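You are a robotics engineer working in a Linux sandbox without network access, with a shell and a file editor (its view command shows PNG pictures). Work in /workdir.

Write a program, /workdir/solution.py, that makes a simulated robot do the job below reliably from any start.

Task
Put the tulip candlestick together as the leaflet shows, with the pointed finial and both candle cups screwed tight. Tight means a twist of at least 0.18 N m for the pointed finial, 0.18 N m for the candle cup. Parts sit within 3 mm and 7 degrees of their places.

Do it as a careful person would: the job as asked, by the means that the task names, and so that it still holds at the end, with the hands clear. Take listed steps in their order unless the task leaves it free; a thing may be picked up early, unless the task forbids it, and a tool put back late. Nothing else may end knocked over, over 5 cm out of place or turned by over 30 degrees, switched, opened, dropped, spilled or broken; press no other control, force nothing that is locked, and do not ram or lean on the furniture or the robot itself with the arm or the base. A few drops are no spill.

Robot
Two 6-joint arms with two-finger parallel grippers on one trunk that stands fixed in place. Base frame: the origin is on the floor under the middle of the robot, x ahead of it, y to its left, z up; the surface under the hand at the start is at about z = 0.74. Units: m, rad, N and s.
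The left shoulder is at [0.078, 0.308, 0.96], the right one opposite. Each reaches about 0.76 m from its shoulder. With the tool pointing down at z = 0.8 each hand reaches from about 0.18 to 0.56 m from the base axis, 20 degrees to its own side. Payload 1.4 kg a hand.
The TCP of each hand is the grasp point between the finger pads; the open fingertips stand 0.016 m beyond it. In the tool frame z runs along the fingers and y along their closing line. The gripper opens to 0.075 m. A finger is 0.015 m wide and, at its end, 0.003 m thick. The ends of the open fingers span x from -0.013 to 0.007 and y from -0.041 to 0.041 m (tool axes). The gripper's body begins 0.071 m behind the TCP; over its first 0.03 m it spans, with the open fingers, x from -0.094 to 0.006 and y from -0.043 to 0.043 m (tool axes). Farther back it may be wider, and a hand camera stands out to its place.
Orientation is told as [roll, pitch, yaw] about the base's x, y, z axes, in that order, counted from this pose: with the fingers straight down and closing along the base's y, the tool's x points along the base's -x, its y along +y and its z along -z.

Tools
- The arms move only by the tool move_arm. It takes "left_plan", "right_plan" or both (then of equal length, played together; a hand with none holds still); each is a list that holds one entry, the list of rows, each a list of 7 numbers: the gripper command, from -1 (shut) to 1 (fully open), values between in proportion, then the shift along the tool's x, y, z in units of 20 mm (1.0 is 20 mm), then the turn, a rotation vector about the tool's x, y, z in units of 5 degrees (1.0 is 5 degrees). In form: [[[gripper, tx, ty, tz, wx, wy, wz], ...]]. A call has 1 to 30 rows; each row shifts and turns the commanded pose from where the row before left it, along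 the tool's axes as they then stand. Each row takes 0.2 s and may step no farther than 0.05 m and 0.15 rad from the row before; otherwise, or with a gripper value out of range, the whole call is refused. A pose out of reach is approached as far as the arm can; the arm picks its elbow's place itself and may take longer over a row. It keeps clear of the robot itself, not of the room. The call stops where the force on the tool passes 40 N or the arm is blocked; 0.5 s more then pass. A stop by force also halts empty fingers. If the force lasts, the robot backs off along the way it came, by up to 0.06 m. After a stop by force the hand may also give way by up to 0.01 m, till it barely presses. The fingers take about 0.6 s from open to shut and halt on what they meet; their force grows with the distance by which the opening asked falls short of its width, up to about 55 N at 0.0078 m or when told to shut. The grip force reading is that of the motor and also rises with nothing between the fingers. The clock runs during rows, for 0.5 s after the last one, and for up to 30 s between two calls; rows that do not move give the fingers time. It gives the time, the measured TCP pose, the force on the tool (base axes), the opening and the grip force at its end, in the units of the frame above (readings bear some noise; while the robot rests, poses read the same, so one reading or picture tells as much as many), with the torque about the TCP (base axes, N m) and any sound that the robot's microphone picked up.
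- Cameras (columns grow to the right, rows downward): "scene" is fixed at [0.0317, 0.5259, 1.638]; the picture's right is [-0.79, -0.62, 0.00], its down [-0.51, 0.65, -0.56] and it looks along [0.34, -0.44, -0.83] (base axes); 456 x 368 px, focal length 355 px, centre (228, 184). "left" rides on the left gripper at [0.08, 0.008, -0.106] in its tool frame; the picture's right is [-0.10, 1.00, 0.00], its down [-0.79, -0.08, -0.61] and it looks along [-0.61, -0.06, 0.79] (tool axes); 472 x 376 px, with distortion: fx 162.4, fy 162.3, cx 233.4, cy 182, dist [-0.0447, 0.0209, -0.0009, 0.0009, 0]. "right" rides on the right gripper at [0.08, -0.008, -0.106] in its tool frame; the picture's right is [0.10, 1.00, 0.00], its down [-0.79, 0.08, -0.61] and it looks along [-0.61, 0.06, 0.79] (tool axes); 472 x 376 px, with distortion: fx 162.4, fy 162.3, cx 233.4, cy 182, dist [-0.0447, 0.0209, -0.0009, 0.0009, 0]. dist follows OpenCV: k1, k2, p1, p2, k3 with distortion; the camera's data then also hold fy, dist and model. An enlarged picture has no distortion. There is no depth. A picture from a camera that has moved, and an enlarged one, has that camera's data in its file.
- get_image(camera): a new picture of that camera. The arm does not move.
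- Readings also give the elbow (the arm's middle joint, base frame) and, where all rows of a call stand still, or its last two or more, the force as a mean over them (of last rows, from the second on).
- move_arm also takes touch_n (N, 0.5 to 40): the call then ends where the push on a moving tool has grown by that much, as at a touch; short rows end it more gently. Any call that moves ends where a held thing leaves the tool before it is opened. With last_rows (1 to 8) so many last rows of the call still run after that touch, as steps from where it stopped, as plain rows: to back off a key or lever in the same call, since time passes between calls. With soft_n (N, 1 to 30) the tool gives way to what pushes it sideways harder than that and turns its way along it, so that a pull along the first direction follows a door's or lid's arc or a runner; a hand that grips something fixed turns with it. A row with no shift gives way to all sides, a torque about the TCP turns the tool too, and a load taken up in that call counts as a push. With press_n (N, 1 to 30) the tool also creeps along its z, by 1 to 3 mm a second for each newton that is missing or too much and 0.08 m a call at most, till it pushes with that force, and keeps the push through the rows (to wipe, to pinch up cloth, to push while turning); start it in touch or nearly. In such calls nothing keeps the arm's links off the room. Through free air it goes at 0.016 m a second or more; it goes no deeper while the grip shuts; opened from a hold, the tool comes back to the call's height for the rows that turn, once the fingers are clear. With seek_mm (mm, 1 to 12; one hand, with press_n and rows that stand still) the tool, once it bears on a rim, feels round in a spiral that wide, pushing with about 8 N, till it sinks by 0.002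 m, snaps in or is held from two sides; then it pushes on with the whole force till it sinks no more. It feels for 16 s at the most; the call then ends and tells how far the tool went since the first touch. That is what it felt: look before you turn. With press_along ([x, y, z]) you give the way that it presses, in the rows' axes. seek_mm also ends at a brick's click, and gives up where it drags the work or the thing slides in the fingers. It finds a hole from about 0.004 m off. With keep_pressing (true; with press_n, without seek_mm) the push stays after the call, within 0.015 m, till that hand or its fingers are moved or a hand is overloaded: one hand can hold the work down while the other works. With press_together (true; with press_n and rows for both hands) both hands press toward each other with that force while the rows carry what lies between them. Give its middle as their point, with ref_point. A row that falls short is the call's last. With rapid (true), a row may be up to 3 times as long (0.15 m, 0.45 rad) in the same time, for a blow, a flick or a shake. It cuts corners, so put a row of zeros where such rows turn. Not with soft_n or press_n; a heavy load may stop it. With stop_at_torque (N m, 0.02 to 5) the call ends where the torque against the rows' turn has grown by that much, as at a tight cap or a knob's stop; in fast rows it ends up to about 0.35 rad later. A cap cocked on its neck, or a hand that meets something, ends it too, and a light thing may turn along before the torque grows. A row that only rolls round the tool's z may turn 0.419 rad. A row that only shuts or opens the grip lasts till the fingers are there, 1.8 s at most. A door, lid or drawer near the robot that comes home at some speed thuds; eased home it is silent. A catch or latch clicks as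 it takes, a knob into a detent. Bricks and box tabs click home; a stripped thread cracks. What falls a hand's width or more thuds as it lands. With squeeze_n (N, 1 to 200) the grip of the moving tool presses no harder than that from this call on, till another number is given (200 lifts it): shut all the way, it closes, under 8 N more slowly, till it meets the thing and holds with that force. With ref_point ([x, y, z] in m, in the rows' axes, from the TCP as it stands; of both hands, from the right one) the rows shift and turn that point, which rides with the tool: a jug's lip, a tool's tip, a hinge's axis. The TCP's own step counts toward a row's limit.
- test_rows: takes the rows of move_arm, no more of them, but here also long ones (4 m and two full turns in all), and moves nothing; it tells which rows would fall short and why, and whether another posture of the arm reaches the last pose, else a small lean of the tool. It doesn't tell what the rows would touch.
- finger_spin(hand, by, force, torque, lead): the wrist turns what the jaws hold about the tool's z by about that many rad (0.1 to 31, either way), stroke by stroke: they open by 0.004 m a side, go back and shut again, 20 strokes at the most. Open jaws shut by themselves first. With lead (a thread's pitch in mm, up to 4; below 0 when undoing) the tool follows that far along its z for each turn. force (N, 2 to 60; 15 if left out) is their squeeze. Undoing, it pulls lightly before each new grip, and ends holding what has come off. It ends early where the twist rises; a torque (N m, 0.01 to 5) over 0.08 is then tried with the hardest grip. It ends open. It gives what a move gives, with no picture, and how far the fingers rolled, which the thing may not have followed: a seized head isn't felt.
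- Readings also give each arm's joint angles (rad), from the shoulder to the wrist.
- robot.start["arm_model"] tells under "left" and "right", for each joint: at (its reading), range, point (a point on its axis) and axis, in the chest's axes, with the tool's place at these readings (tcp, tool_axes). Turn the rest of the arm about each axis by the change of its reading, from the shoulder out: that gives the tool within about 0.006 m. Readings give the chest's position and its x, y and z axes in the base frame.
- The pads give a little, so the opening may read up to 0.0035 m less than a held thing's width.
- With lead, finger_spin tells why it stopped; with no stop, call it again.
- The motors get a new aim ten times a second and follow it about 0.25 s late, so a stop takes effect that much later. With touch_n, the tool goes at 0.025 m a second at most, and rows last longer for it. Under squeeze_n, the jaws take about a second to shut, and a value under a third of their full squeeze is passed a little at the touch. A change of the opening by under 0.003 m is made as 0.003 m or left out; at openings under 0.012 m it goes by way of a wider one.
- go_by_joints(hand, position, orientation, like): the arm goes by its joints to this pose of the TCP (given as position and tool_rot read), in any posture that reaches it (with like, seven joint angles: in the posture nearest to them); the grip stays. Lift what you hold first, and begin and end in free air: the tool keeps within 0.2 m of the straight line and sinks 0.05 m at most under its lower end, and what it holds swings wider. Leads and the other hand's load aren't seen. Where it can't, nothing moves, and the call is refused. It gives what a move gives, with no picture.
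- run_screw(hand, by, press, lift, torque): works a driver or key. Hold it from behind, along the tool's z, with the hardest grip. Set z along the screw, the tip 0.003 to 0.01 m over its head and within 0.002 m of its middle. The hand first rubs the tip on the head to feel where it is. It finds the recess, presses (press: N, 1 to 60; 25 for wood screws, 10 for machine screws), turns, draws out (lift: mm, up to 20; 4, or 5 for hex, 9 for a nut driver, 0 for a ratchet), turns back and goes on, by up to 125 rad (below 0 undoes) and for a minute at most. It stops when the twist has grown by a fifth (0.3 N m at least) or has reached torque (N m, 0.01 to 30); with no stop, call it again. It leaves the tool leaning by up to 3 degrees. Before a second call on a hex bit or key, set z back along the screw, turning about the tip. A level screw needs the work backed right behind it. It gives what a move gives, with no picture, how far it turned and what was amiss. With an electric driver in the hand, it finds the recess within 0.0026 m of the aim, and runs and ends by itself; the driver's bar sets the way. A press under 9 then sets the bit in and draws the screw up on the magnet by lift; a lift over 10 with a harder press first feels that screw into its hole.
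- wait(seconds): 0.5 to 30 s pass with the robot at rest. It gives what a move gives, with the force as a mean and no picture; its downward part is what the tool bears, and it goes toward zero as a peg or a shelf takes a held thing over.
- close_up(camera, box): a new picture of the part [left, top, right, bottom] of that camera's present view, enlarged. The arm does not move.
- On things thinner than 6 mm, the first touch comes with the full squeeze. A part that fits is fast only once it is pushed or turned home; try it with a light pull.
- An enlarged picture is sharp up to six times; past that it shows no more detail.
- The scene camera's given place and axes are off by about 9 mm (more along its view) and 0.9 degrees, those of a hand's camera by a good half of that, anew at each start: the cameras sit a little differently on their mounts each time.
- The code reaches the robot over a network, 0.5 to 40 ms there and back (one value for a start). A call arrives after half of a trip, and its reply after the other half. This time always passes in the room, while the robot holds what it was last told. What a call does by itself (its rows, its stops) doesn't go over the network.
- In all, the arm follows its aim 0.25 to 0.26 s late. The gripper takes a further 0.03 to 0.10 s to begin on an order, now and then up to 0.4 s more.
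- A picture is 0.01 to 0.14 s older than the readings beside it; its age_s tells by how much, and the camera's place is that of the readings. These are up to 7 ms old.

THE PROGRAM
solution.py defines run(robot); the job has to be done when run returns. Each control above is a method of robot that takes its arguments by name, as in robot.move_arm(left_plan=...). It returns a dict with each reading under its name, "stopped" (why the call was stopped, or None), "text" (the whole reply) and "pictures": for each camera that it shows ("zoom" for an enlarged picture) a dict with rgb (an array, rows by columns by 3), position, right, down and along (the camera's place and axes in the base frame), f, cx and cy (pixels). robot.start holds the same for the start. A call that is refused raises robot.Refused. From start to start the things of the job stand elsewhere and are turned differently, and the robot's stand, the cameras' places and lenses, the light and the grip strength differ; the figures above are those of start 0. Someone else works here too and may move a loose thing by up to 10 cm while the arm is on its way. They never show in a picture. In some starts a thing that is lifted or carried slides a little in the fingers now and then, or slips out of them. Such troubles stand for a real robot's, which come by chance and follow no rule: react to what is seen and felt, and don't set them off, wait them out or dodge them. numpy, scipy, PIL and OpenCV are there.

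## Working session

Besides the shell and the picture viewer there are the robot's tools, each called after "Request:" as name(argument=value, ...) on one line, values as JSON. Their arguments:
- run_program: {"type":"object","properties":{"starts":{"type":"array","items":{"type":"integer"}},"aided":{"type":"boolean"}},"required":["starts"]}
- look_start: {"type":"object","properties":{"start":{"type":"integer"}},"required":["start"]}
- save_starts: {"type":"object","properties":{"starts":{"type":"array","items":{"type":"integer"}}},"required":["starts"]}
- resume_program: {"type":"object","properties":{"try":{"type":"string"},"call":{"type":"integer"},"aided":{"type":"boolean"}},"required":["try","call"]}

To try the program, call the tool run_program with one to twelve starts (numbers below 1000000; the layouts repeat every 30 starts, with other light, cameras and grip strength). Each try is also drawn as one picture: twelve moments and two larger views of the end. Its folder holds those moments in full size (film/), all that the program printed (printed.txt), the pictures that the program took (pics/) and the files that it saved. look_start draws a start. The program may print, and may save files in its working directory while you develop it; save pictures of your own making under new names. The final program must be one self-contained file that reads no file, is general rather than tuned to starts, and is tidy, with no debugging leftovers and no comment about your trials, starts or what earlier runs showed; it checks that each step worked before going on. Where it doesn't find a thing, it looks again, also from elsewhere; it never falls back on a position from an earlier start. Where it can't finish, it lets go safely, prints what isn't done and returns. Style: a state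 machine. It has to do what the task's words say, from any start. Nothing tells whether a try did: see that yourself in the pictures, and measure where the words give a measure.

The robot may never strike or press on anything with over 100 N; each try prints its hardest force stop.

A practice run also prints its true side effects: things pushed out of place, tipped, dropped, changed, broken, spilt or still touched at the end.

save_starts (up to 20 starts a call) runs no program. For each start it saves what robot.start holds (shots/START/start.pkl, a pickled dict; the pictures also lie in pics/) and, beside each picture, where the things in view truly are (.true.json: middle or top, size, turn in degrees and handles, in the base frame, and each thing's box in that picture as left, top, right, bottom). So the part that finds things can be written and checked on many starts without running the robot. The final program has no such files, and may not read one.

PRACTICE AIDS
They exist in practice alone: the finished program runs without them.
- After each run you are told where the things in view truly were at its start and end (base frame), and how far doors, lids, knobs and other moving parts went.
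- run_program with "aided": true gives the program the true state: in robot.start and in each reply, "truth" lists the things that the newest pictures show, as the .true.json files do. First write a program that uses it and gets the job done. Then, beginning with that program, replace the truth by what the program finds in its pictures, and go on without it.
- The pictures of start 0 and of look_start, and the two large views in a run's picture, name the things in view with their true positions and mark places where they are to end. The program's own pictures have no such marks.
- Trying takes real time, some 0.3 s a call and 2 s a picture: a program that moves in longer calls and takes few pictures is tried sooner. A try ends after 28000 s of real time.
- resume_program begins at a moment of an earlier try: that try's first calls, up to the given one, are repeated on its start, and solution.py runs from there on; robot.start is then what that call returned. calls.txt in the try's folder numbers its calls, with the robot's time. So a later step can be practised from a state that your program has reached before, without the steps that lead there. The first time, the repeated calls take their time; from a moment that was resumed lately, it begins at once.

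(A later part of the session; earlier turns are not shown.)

```bash
cd /workdir; ls; wc -l src/*; cat build.sh; cat src/a_head.py
```

```text
__pycache__
build.sh
calib.py
dev.py
dv.py
exp.py
fcal.py
footcal.py
fr.py
gcal.py
grid.py
hooks.py
kin.py
lib.py
main.py
models.py
mont.py
mv.py
pic.py
pics
resume.txt
runs
shots
sol_dev.py
solution.py
src
start0
t1.py
t2.py
t3.py
t4.py
t5.py
t6.py
t7.py
t8.py
t9.py
tmp
truth.py
vis.py
  293 src/a_head.py
  118 src/b_parts.py
  221 src/c_vision.py
  286 src/d_arm.py
  102 src/e_find.py
  440 src/f_job.py
 1460 total
#!/bin/bash
cd /workdir; python3 - <<'P'
import glob
open('main.py','w').write('\n\n\n'.join(open(f).read().strip('\n') for f in sorted(glob.glob('src/*.py')))+'\n')
P
python3 -c "import main" 
"""Puts the tulip candlestick together.

One hand carries a part while the other watches from the side. Parts are found and aligned by fitting
the edges of their shapes to the hand cameras' pictures. `Job` is the state machine.
"""
import itertools
import re
from dataclasses import dataclass

import cv2
import numpy as np
from scipy.optimize import least_squares
from scipy.spatial import ConvexHull, cKDTree

MM = 0.001
DEG = np.pi / 180
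UP = np.array([0.0, 0.0, 1.0])
TABLE = 0.74
TRAY = TABLE + 6 * MM
CLOTH = np.array([108.0, 130.0, 115.0])
WIDE_OPEN = 75 * MM


class Setback(Exception):
    """A step did not go as planned."""


# ---------------------------------------------------------------- geometry

def unit(v):
    v = np.asarray(v, float)
    return v / np.maximum(np.linalg.norm(v, axis=-1, keepdims=True), 1e-12)


def turn(vector):
    return cv2.Rodrigues(np.array(vector, float))[0]


def turn_of(axes):
    skew = (axes - axes.T)[[2, 0, 1], [1, 2, 0]] / 2
    return skew if np.trace(axes) > 2.999 else cv2.Rodrigues(np.array(axes))[0].ravel()


def pose(position=(0, 0, 0), axes=np.eye(3)):
    T = np.eye(4)
    T[:3, :3], T[:3, 3] = axes, position
    return T


def upright(position, yaw=0.0):
    return pose(position, turn(yaw * UP))


def squared(axes):
    u, _, v = np.linalg.svd(np.array(axes, float).T)
    return u @ v


def inv(T):
    return pose(-T[:3, :3].T @ T[:3, 3], T[:3, :3].T)


def apply(T, points):
    return np.asarray(points, float) @ T[:3, :3].T + T[:3, 3]


def moved(T, step, centre):
    """T shifted by step[:3] and turned by step[3:] about `centre`, both in base axes."""
    return pose(centre + step[:3], turn(step[3:])) @ pose(-centre) @ T


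def blend(A, B, share):
    return pose(A[:3, 3] + share * (B[:3, 3] - A[:3, 3]), turn(share * turn_of(B[:3, :3] @ A[:3, :3].T)) @ A[:3, :3])


def apart(A, B):
    """Distance and angle between two poses."""
    return np.linalg.norm(A[:3, 3] - B[:3, 3]), np.linalg.norm(turn_of(A[:3, :3] @ B[:3, :3].T))


def heading(v):
    return np.arctan2(v[1], v[0])


def towards(yaw):
    return np.array([np.cos(yaw), np.sin(yaw), 0.0])


def wrap(angle, period=2 * np.pi):
    return (angle + period / 2) % period - period / 2


def tilt_of(T):
    return np.arccos(np.clip(T[2, 2], -1, 1))


def leaning(v):
    """The least turn that takes the upward direction to v."""
    return turn(unit(np.cross(UP, v)) * np.arccos(np.clip(unit(v)[2], -1, 1)))


def lifted(T, height):
    return pose(height * UP) @ T


def backed(T, distance):
    """The hand's pose T drawn back along its fingers."""
    return T @ pose(-distance * UP)


def hand_axes(yaw, pitch=0.0):
    """Tool axes with the fingers pointing down, leaning by `pitch` towards `yaw`."""
    return turn(yaw * UP) @ turn([0, -pitch, 0]) @ np.diag([-1.0, 1.0, -1.0])


def thinned(points, spacing):
    return points[np.sort(np.unique(np.round(points / spacing), axis=0, return_index=True)[1])]


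# ---------------------------------------------------------------- shapes
# A solid has corners, a skin of points all over it, and edges.
# An edge row holds: point, tangent, the normals of its two faces, whether it is a crease, its spacing.

class Lathe:
    """A turned solid. The profile (r, z in mm) runs out along the bottom, up the outside and back in."""

    def __init__(self, profile, lines=(), spacing=1.0):
        self.a = np.array(profile, float) * MM
        self.b = np.roll(self.a, -1, axis=0)
        along = unit(self.b - self.a)
        self.n = np.stack([along[:, 1], -along[:, 0]], 1)
        self.spacing = spacing * MM
        rows = []
        for j, (r, z) in enumerate(self.a):
            if r > 0:
                count = int(max(12, 2 * np.pi * r / self.spacing))
                angle = np.arange(count) * 2 * np.pi / count
                out = np.stack([np.cos(angle), np.sin(angle), 0 * angle], 1)
                crease = self.n[j - 1] @ self.n[j] < 0.8 or j in lines
                faces = [n[0] * out + n[1] * UP for n in (self.n[j - 1], self.n[j])]
                rows.append(np.hstack([r * out + z * UP, np.cross(UP, out), *faces,
                                       np.tile([crease, self.spacing], (count, 1))]))
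        self.edges = np.vstack(rows)
        self.corners = self.edges[::4, :3]
        rz = np.linspace(self.a, self.b, 12).reshape(-1, 2)
        self.skin = thinned(np.vstack([rz[:, :1] * towards(a) + rz[:, 1:] * UP for a in np.arange(48) * np.pi / 24]), 6 * MM)

    def flanks(self, eye):
        """Edge rows along the lines where the curved sides turn away from the eye."""
        far = max(np.hypot(*eye[:2]), 1e-6)
        rows = [np.zeros((0, 14))]
        for a, b, n in zip(self.a, self.b, self.n):
            cosine = (n[0] * a[0] - n[1] * (eye[2] - a[1])) / (n[0] * far) if n[0] > 0.05 else 1
            if abs(cosine) >= 1:
                continue
            count = max(1, round(np.linalg.norm(b - a) / self.spacing))
            rz = a + (np.arange(count)[:, None] + 0.5) / count * (b - a)
            for angle in heading(eye) + np.arccos(cosine) * np.array([-1, 1]):
                out = towards(angle)
                normal = n[0] * out + n[1] * UP
                rest = np.concatenate([n[0] * UP - n[1] * out, normal, normal, [1, self.spacing]])
                rows.append(np.hstack([rz[:, :1] * out + rz[:, 1:] * UP, np.tile(rest, (count, 1))]))
        return np.vstack(rows)

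    def hides(self, p, eye):
        d = eye - p
        (nr, nz), c = self.n.T, (self.n * self.a).sum(1)
        k0, k1 = c - nz * p[:, 2:], -nz * d[:, 2:]
        dd, pd, pp = [(u[:, :2] * v[:, :2]).sum(1)[:, None] for u, v in ((d, d), (p, d), (p, p))]
        A, B, C = nr ** 2 * dd - k1 ** 2, nr ** 2 * pd - k0 * k1, nr ** 2 * pp - k0 ** 2
        disc = np.where(nr == 0, 0, B ** 2 - A * C)
        A = np.where(np.abs(A) < 1e-15, 1e-15, A)
        low, high = np.minimum(self.a, self.b) - 1e-6, np.maximum(self.a, self.b) + 1e-6
        hidden = np.zeros(len(p), bool)
        for sign in (-1, 1):
            t = (-B + sign * np.sqrt(np.abs(disc))) / A
            r, z = np.sqrt(np.abs(pp + 2 * pd * t + dd * t * t)), p[:, 2:] + t * d[:, 2:]
            hidden |= ((disc >= 0) & (t > 0) & (t < 1) & (r > low[:, 0]) & (r < high[:, 0])
                       & (z > low[:, 1]) & (z < high[:, 1])).any(1)
        return hidden


class Block:
    """A convex solid given by its corners (mm). `drawn` adds closed lines on faces as (normal, corners)."""

    def __init__(self, corners, drawn=(), spacing=1.0, creases=True):
        self.corners = np.array(corners, float) * MM
        hull = ConvexHull(self.corners)
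        self.planes = np.unique(hull.equations.round(9), axis=0)
        shares = np.array([(i, j, 24 - i - j) for i in range(25) for j in range(25 - i)]) / 24
        self.skin = thinned(np.vstack([self.corners, *shares @ self.corners[hull.simplices]]), (5 + spacing) * MM)
        lines = []
        for i, face in enumerate(hull.simplices):
            for k, j in enumerate(hull.neighbors[i]):
                n1, n2 = hull.equations[i, :3], hull.equations[j, :3]
                if j > i and n1 @ n2 < 0.9999:
                    lines.append((*self.corners[np.delete(face, k)], n1, n2, creases and n1 @ n2 < 0.9))
        for normal, loop in drawn:
            loop = np.array(loop, float) * MM
            lines += [(a, b, normal, normal, True) for a, b in zip(loop, np.roll(loop, -1, axis=0))]
        rows = []
        for a, b, n1, n2, crease in lines:
            count = max(1, round(np.linalg.norm(b - a) / (spacing * MM)))
            rest = np.concatenate([unit(b - a), n1, n2, [crease, spacing * MM]])
            rows.append(np.hstack([a + (np.arange(count)[:, None] + 0.5) / count * (b - a), np.tile(rest, (count, 1))]))
        self.edges = np.vstack(rows)

    def flanks(self, eye):
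        return np.zeros((0, 14))

    def hides(self, p, eye):
        height = p @ self.planes[:, :3].T + self.planes[:, 3]
        rate = (eye - p) @ self.planes[:, :3].T
        t = -height / np.where(np.abs(rate) < 1e-12, 1e-12, rate)
        return np.where(rate < 0, t, 0).max(1).clip(0) < np.where(rate >= 0, t, 1).min(1).clip(None, 1)


class Shape(list):
    """Solids with their poses in one rigid frame."""

    @classmethod
    def of(cls, *solids):
        return cls((solid, np.eye(4)) for solid in solids)

    def __add__(self, other):
        return Shape([*self, *other])

    def placed(self, T):
        return Shape((solid, T @ place) for solid, place in self)

    def at(self, x, y=0, z=0):
        return self.placed(pose(np.array([x, y, z]) * MM))

    def corners(self):
        return np.vstack([apply(place, solid.corners) for solid, place in self])

    def skin(self):
        return np.vstack([apply(place, solid.skin) for solid, place in self])

    def hides(self, points, eye):
        hidden = np.zeros(len(points), bool)
        for solid, place in self:
            back = inv(place)
            hidden[~hidden] = solid.hides(apply(back, points[~hidden]), apply(back, eye))
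        return hidden

    def outline(self, eye):
        """The edges that face the eye, as rows of point, tangent, outward normal and spacing."""
        found = []
        for solid, place in self:
            local, fixed = apply(inv(place), eye), solid.edges
            one, two = [((local - fixed[:, :3]) * fixed[:, i:i + 3]).sum(1) > 0 for i in (6, 9)]
            rows = np.vstack([fixed[(one != two) | (one & (fixed[:, 12] > 0))], solid.flanks(local)])
            axes = place[:3, :3].T
            found.append(np.column_stack([apply(place, rows[:, :3]), rows[:, 3:6] @ axes,
                                          unit(rows[:, 6:9] + rows[:, 9:12]) @ axes, rows[:, 13]]))
        return np.vstack(found)


def oblong(x, y, z):
    return [(i * x / 2, j * y / 2, z) for i, j in ((1, 1), (-1, 1), (-1, -1), (1, -1))]


def turned(*profile, **options):
    return Shape.of(Lathe(profile, **options))


def stud(bottom, top):
    return turned((0, bottom), (2.85, bottom), (2.85, top - 1), (2, top), (0, top), spacing=0.6)


def rod(x0, x1):
    section = [(i * y, 7 + j * z) for i in (-1, 1) for j in (-1, 1) for y, z in ((4.9, 3.2), (2.2, 5.9))]
    return Shape.of(Block([(x, y, z) for x in (x0, x1) for y, z in section], spacing=1.5))


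def finger(side):
    tip = [(6.4, 0, 15), (-4.1, 0, 15), (6.4, 2.8, 15), (-4.1, 2.8, 15)]
    waist = [(5.6, -0.6, -6.5), (-22.6, 0, -6.5), (5.6, 6.8, -6.5), (-22.6, 5.4, -6.5)]
    root = [(7.7, 3, -56), (-72.9, 4.7, -56), (7.7, 24.2, -56), (-72.9, 12.3, -56)]
    return Shape.of(*[Block(np.array(corners) * [1, side, 1], spacing=spacing, creases=False)
                      for corners, spacing in ((tip + waist, 0.5), (waist + root, 1.5))])


FINGERS = finger(1), finger(-1)
PALM = Shape.of(Block(list(itertools.product((-94, 12), (-55, 55), (-66, -200))), spacing=10))
CAMERA = Shape.of(Block(list(itertools.product((55, 105), (-32, 32), (-88, -135))), spacing=10))


def fingers(gap):
    return FINGERS[0].placed(pose([0, gap / 2, 0])) + FINGERS[1].placed(pose([0, -gap / 2, 0]))
```

```bash
cd /workdir; cat src/b_parts.py; cat src/c_vision.py
```

```text
# ---------------------------------------------------------------- the candlestick (sizes in mm)

@dataclass(eq=False)
class Kind:
    name: str
    shape: Shape
    colour: str
    side: str = 'left'      # the hand on whose side it is laid out
    width: float = 0        # between the fingers
    grip_z: float = 0       # height on the part at which the pads take it
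    grip_depth: float = 8   # how far beyond the TCP that point lies
    squeeze: float = 20     # N
    pitches: tuple = (12, 20, 28, 35)
    clear: float = 0        # height over its seat from which it is clear of the candlestick
    entry: float = 0        # height over its seat at which the close fit begins
    thread: float = 0       # height over its seat that is left to screw down
    rests: tuple = (90,)    # the tilts in degrees, other than upright, at which it can rest
    rights: float = 0       # the tilt from which it tips upright by itself
    round: bool = True
    reversible: bool = False

    def __post_init__(self):
        corners = self.shape.corners()
        self.height = corners[:, 2].max()
        self.radius = np.hypot(*corners[:, :2].T).max()
        self.middle = self.height / 2 * UP
        self.size = np.linalg.norm(corners - self.middle, axis=1).max()
        self.standoff = self.height - self.grip_z * MM + 45 * MM
        skin = self.shape.skin()
        self.core = self.middle + 0.8 * (skin[::max(1, len(skin) // 50)] - self.middle)

    def box(self, T, spare=0.0):
        """Points round the part at pose T, with room to spare."""
        corners = self.shape.corners()
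        return apply(T, list(itertools.product(*zip(corners.min(0) - spare, corners.max(0) + spare))))

    def resting(self, axes, spot):
        """The pose with these axes in which the part rests on `spot`, its middle over it."""
        lowest = (self.shape.corners() @ axes[2]).min()
        return pose(spot - axes @ self.middle * [1, 1, 0] - lowest * UP, axes)

    def grip(self, T):
        """The point at which the pads take the part when it rests in pose T, and its width there."""
        if self is ARM and tilt_of(T) > 45 * DEG:
            return np.array([0, 6 * np.sign(T[2, 1]), 7]) * MM, 14 * MM
        if self is CUP and tilt_of(T) > 140 * DEG:
            return 7 * MM * UP, 23 * MM
        return self.grip_z * MM * UP, self.width * MM


STEM = turned((0, 1.3), (72, 1.3), (72, 7.3), (62, 12.1), (60.5, 12), (50, 18.2), (40, 21.8), (17.8, 24.3), (17.8, 25.3),
              (17.1, 27), (7.8, 27), (7.8, 94), (0, 94), lines=(4,), spacing=1.5) + stud(106.3, 120.7)
KEY = Shape.of(Block(oblong(12.7, 9.2, 94) + oblong(12.7, 9.2, 102.7) + oblong(10.2, 6.5, 106.3), spacing=0.5))
HUB = Shape.of(Block(oblong(33, 28, 0) + oblong(33, 28, 14), drawn=[(UP, oblong(14.4, 10.4, 14))]))
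BOSS = turned((0, 0), (10.5, 0), (12, 1.5), (12, 12.5), (10.5, 14), (0, 14)) + stud(14, 36)
SPAN = 85
THREAD_PITCH = 1.0
TIGHT = 0.33    # N m as read, which leaves the twist asked when the wrist's friction is taken off

FOOT = Kind('foot', STEM, 'brass', width=15.8, grip_z=72, grip_depth=4, squeeze=200, pitches=(30, 36, 42), rests=())
BALL = Kind('ball', turned((10.3, 0), (15.9, 0), (20.4, 4.2), (23.3, 9.2), (24.9, 15.2), (25.8, 20.3), (26.4, 21),
                           (25.8, 21.7), (24.9, 26.8), (23.3, 32.8), (20.4, 37.8), (15.9, 42), (10.3, 42), (8.5, 39.5),
                           (8.5, 2.5)),
            'red', width=51, grip_z=21, grip_depth=9, clear=93, entry=79, rights=20, reversible=True)
COLLAR = Kind('collar', turned((10.3, 0), (15.5, 0), (16, 1.2), (16, 3.8), (14.6, 6), (15.3, 9), (16, 12), (15.3, 15),
                               (14.6, 18), (16, 19.8), (16, 24), (10.4, 24), (8.5, 21.5), (8.5, 2.5)),
              'brass', width=31, grip_z=15, clear=51, entry=37, rights=30, reversible=True)
ARM = Kind('arm', HUB + rod(16.5, 74) + rod(-16.5, -74) + BOSS.at(SPAN) + BOSS.at(-SPAN),
           'brass', width=28, grip_z=9, grip_depth=9, squeeze=40, clear=27, entry=12.5, rights=42, round=False)
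FINIAL = Kind('finial', turned((3.3, 0), (13, 0), (13, 15), (15, 20), (15, 28), (9.9, 35.8), (2, 44), (0, 44), (0, 16),
                               (2.9, 16), (2.9, 1)),
              'brass', width=29, grip_z=24, grip_depth=6, clear=12.7, entry=12.7, thread=6, rests=(87,), rights=18)
DISH = Kind('drip dish', turned((3.4, 0), (19.5, 0), (29, 7.3), (29, 16), (26, 16), (25, 7.5), (3.4, 7.5)),
            'red', width=57, grip_z=12, grip_depth=9, clear=22, entry=22, rests=(90, 180), rights=75)
CUP = Kind('candle cup', turned((3.3, 0), (11.5, 0), (11.9, 14), (19, 14.9), (20.5, 16.3), (20.5, 18), (15.5, 18.5),
                                (15.6, 32), (13.9, 40), (10.9, 40), (9.5, 38), (9.5, 19), (0, 19), (0, 16), (2.9, 16),
                                (2.9, 1)),
           'brass', 'right', width=30.2, grip_z=31, grip_depth=9, clear=14, entry=14, thread=4, rests=(61, 107, 180), rights=15)
CANDLE = Kind('candle', turned((0, 0), (8.5, 0), (9, 1.3), (9, 58), (4, 64), (0, 64)),
              'white', 'right', width=17, grip_z=40, grip_depth=6, squeeze=12, clear=21, entry=21, rights=5)
SHADE = Kind('shade', turned((17, 0), (20, 0), (19.8, 20.5), (20.7, 21.4), (26.2, 33), (29.5, 41.3), (30, 49),
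                             (27.8, 57.7), (25.4, 68), (24.7, 76.7), (26, 85.4), (29.3, 91.7), (27, 92), (22.3, 77),
                             (27, 50), (16.5, 22), (16.5, 1)),
             'red', 'right', width=57, grip_z=47, grip_depth=4, clear=71, entry=21, rests=(79, 91, 180), rights=10)
PARTS = ARM, SHADE, BALL, DISH, CANDLE, CUP, FINIAL, COLLAR


@dataclass(eq=False)
class Step:
    kind: Kind
    x: float
    z: float

    @property
    def seat(self):
        return self.over(0)

    def over(self, height):
        """The part's pose in the foot's frame, `height` mm over its seat."""
        return pose(np.array([self.x, 0, self.z + height]) * MM)


STEPS = [Step(BALL, 0, 28), Step(COLLAR, 0, 70), Step(ARM, 0, 94), Step(FINIAL, 0, 108)] + [
    Step(kind, x, z) for kind, z in ((DISH, 108), (CUP, 116), (CANDLE, 135), (SHADE, 135)) for x in (SPAN, -SPAN)]


@dataclass(eq=False)
class Thing:
    """A part with its pose: in the base frame, in the tool frame while held, in the foot's frame once built in."""
    kind: Kind
    T: np.ndarray

    def solids(self):
        return self.kind.shape.placed(self.T)

    @property
    def middle(self):
        return apply(self.T, self.kind.middle)
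# ---------------------------------------------------------------- vision

class Picture:
    """A picture without distortion, with its colour gradients."""
    OPPONENT = np.array([[0.33, 0.34, 0.33], [1.0, -1.0, 0.0], [0.5, 0.5, -1.0]], np.float32)

    def __init__(self, data, balance=(1, 1, 1)):
        self.f, self.centre = data['f'], np.array([data['cx'], data['cy']]) - 0.5
        rgb, self.dist = np.asarray(data['rgb']), data.get('dist')
        if self.dist is not None:
            lens = np.array([[self.f, 0, self.centre[0]], [0, data['fy'], self.centre[1]], [0, 0, 1]])
            plain = lens.copy()
            plain[1, 1] = self.f
            rgb = cv2.undistort(rgb, lens, np.array(self.dist, float), None, plain)
        self.rgb = rgb.astype(np.float32) * np.array(balance, np.float32)
        self.size = np.array(rgb.shape[1::-1])
        colour = cv2.GaussianBlur(self.rgb @ self.OPPONENT.T, (0, 0), 0.9)
        self.gx = cv2.Sobel(colour, cv2.CV_32F, 1, 0, scale=0.125)
        self.gy = cv2.Sobel(colour, cv2.CV_32F, 0, 1, scale=0.125)
        self.maps = self.masks = None

    def project(self, points):
        return points[..., :2] / np.maximum(points[..., 2:], 1e-3) * self.f + self.centre

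    def distorted(self, uv):
        square = (((uv - self.centre) / self.f) ** 2).sum(-1, keepdims=True)
        return self.centre + 0.5 + (uv - self.centre) * (1 + self.dist[0] * square + self.dist[1] * square ** 2)

    def inside(self, uv, margin=3):
        return ((uv > margin) & (uv < self.size - 1 - margin)).all(-1)

    @staticmethod
    def sample(image, uv):
        uv = uv.astype(np.float32)
        return cv2.remap(image, uv[..., 0], uv[..., 1], cv2.INTER_LINEAR)

    def mask(self, colour):
        if self.masks is None:
            hue, sat, value = cv2.split(cv2.cvtColor(cv2.GaussianBlur(self.rgb, (0, 0), 0.8), cv2.COLOR_RGB2HSV))
            hue = (hue + 90) % 360 - 90
            thick, broad = [cv2.morphologyEx(self.rgb[..., 2], cv2.MORPH_OPEN, np.ones((n, n))) for n in (3, 15)]
            self.masks = {name: found.astype(np.float32) for name, found in dict(
                brass=(hue > 25) & (hue < 68) & (value > 25) & ((sat > 0.47) | (sat > 0.3) & (value > 200)) | (value > 215),
                red=(hue > -60) & (value > 20) & ((hue < 5) & (sat > 0.1) | (hue < 18) & (sat > 0.4)),
                white=(sat < 0.17) * ((thick - broad) / 40).clip(0, 1),
                tray=(hue > 25) & (hue < 65) & (sat > 0.14) & (sat < 0.45) & (value > 35),
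                green=(hue > 85) & (hue < 200) & (sat > 0.07) & (value > 35)).items()}
        return self.masks[colour]

    def edges_across(self, uv, normal, reach):
        """For each point the strongest edges along its normal: offsets in pixels and qualities from 0 to 1."""
        steps = np.arange(-reach - 1, reach + 2)
        where = uv[:, None] + steps[None, :, None] * normal[:, None]
        gx, gy = self.sample(self.gx, where), self.sample(self.gy, where)
        nx, ny = normal[:, None, None, 0], normal[:, None, None, 1]
        across, along = np.linalg.norm(gx * nx + gy * ny, axis=2), np.linalg.norm(gy * nx - gx * ny, axis=2)
        before, here, after = across[:, :-2], across[:, 1:-1], across[:, 2:]
        strength = np.where((here >= before) & (here > after), here - 2 * along[:, 1:-1], 0).clip(0)
        offset = steps[1:-1] + (0.5 * (after - before) / np.maximum(2 * here - before - after, 1e-6)).clip(-1, 1)
        best = np.argsort(-strength, axis=1)[:, :4]
        strength = np.take_along_axis(strength, best, 1)
        return np.take_along_axis(offset, best, 1), strength ** 2 / (strength ** 2 + 9)

    def edge_maps(self):
        """At half size, for eight directions: how much more of an edge there is than round about."""
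        if self.maps is None:
            maps = []
            for angle in np.arange(8) * np.pi / 8:
                c, s = np.float32(np.cos(angle)), np.float32(np.sin(angle))
                strength = (np.linalg.norm(self.gx * c + self.gy * s, axis=2)
                            - 1.5 * np.linalg.norm(self.gy * c - self.gx * s, axis=2)).clip(0)
                quality = cv2.GaussianBlur(cv2.dilate(strength ** 2 / (strength ** 2 + 16), np.ones((3, 3))), (0, 0), 1.2)
                maps.append((quality - 0.7 * cv2.blur(quality, (17, 17)))[::2, ::2])
            self.maps = np.array(maps)
        return self.maps


class Rigid:
    """Something whose pose a fit may change, with its uncertainty in mm and degrees."""

    def __init__(self, T, side=1e-3, up=1e-3, tilt=1e-3, yaw=1e-3):
        self.T = T
        self.loosen(side, up, tilt, yaw)

    def loosen(self, side=1e-3, up=1e-3, tilt=1e-3, yaw=1e-3):
        self.weight = 1 / np.array([side * MM, side * MM, up * MM, tilt * DEG, tilt * DEG, yaw * DEG]) ** 2
        return self


class Body(Rigid):
    def __init__(self, shape, T, *spread):
        super().__init__(T, *spread)
        self.shape, self.support, self.count = shape, 0.0, 0

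    def solids(self):
        return self.shape.placed(self.T)


class View(Rigid):
    """Pictures from one camera pose, widest first. `gripper` is the camera's own hand in its frame."""

    def __init__(self, T, pictures, gripper):
        super().__init__(T)
        self.pictures, self.gripper = pictures, gripper

    def pixels(self, picture, points):
        return picture.project(apply(inv(self.T), points))

    def rays(self, picture, uv):
        return unit(np.column_stack([(uv - picture.centre) / picture.f, np.ones(len(uv))]) @ self.T[:3, :3].T)

    def sight(self, solids, screens, pictures):
        """Per picture the visible edge points, their pixels and normals, and how far they move per metre."""
        eye, axes = self.T[:3, 3], self.T[:3, :3]
        rows = solids.outline(eye)
        local = (rows[:, :3] - eye) @ axes
        screens = solids + screens + self.gripper.placed(self.T)
        left = local[:, 2] > 0.02
        for picture in pictures[::-1]:
            uv = picture.project(local)
            inside = left & picture.inside(uv)
            left &= ~inside
            stride = np.maximum(1, np.round(2.5 * local[:, 2] / (picture.f * rows[:, 9])))
            use = np.flatnonzero(inside & (np.arange(len(rows)) % stride == 0))
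            probe = rows[use, :3] + 0.15 * MM * rows[use, 6:9] + 0.3 * MM * unit(eye - rows[use, :3])
            use = use[~screens.hides(probe, eye)]
            if len(use) > 2:
                plane = np.cross(local[use], rows[use, 3:6] @ axes)
                plane /= np.maximum(np.linalg.norm(plane[:, :2], axis=1, keepdims=True), 1e-12)
                yield picture, rows[use, :3], uv[use], plane[:, :2], plane * picture.f / local[use, 2:] @ axes.T

    def slide(self, solids, reach, screens=Shape()):
        """The sideways shift, up to `reach`, that lays the outline best on the picture, and its score."""
        for picture, points, uv, normal, _ in self.sight(solids, screens, self.pictures[-1:]):
            depth = apply(inv(self.T), points.mean(0))[2]
            n = int(min(60, reach * picture.f / depth / 2)) + 1
            maps = np.pad(picture.edge_maps(), ((0, 0), (n, n + 1), (n, n + 1)))
            bins = np.round(np.arctan2(normal[:, 1], normal[:, 0]) / np.pi * 8).astype(int) % 8
            total = np.zeros((2 * n + 1, 2 * n + 1), np.float32)
            for b, (u, v) in zip(bins, np.round(uv / 2).astype(int)):
                total += maps[b, v:v + 2 * n + 1, u:u + 2 * n + 1]
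            v, u = np.unravel_index(total.argmax(), total.shape)
            return self.T[:3, :2] @ (np.array([u, v]) - n) * 2 * depth / picture.f, total.max() / (len(uv) + 10)
        return np.zeros(3), 0.0

    def cover(self, picture, solids):
        image = np.zeros(picture.size[::-1], np.uint8)
        for solid, place in solids:
            uv = self.pixels(picture, apply(place, solid.corners)).clip(-5000, 5000)
            cv2.fillConvexPoly(image, cv2.convexHull(uv.round().astype(np.int32)), 1)
        return image

    def colour_match(self, solids, colour):
        """How much more the colour fills the shape than its surroundings, and the share of it in view."""
        picture = self.pictures[0]
        shape, free = self.cover(picture, solids), self.cover(picture, self.gripper.placed(self.T)) == 0
        inner = (shape > 0) & free
        outer = (cv2.dilate(shape, np.ones((13, 13))) > cv2.dilate(shape, np.ones((5, 5)))) & free
        if inner.sum() < 10 or outer.sum() < 10:
            return 0.0, 0.0
        framed = picture.inside(self.pixels(picture, solids.corners()), 0).mean()
        mask = picture.mask(colour)
        return mask[inner].mean() - mask[outer].mean(), framed * inner.sum() / shape.sum()


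FINE = (10, 9), (6, 9), (4, 9), (3, 9)
COARSE = (5, 1), (3, 1), *FINE


def fit(bodies, views, screens=Shape(), passes=COARSE):
    """Moves bodies and views, each within its uncertainty, until the edges agree with the pictures.

    A pass is the search range in pixels and the number of each view's pictures that it uses.
    """
    items = bodies + views
    weight = np.concatenate([item.weight for item in items])
    total = np.zeros(len(weight))
    for reach, levels in passes:
        centres = [body.T[:3, 3] for body in bodies] + [bodies[0].T[:3, 3]] * len(views)
        found = []
        for (b, body), (v, view) in itertools.product(enumerate(bodies), enumerate(views, len(bodies))):
            others = sum((other.solids() for other in bodies if other is not body), screens)
            for picture, points, uv, normal, pull in view.sight(body.solids(), others, view.pictures[:levels]):
                J = np.zeros((len(uv), len(weight)))
                for k, sign in ((b, 1), (v, -1)):
                    J[:, 6 * k:6 * k + 6] = sign * np.hstack([pull, np.cross(points - centres[k], pull)])
                found.append((J, *picture.edges_across(uv, normal, reach), np.full(len(uv), b)))
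        if not found:
            continue
        J, offset, quality, owner = [np.concatenate(column) for column in zip(*found)]
        step = np.zeros(len(weight))
        for width in np.geomspace(reach / 2, max(0.7, reach / 6), 8):
            miss = offset - (J @ step)[:, None]
            like = quality * np.exp(-0.5 * (miss / width) ** 2)
            like /= (like.sum(1, keepdims=True) + 0.3) * 8 * width ** 2
            step += np.linalg.solve((J.T * like.sum(1)) @ J + np.diag(weight),
                                    J.T @ (like * miss).sum(1) - weight * (total + step))
        total += step
        for item, change, centre in zip(items, step.reshape(-1, 6), centres):
            item.T = moved(item.T, change, centre)
        agreement = (quality * np.exp(-0.5 * (offset - (J @ step)[:, None]) ** 2)).max(1)
        for b, body in enumerate(bodies):
            body.count = (owner == b).sum()
            body.support = agreement[owner == b].sum() / (body.count + 5)
    return bodies[0]


def best_fit(shape, starts, spread, view, reach, screens=Shape(), level=False):
    """The best of the fits that begin at the given poses, each first slid across the picture (`level`: at one height)."""
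    results = []
    for T in starts:
        shift, score = view.slide(shape.placed(T), reach, screens)
        if level:
            ray = apply(T, shape.corners().mean(0)) + shift - view.T[:3, 3]
            shift = shift - ray * shift[2] / ray[2]
        results.append((score, pose(shift) @ T))
    results.sort(key=lambda result: -result[0])
    bodies = [fit([Body(shape, T, *spread)], [view], screens, FINE) for _, T in results[:3]]
    return max(bodies, key=lambda body: body.support)
```

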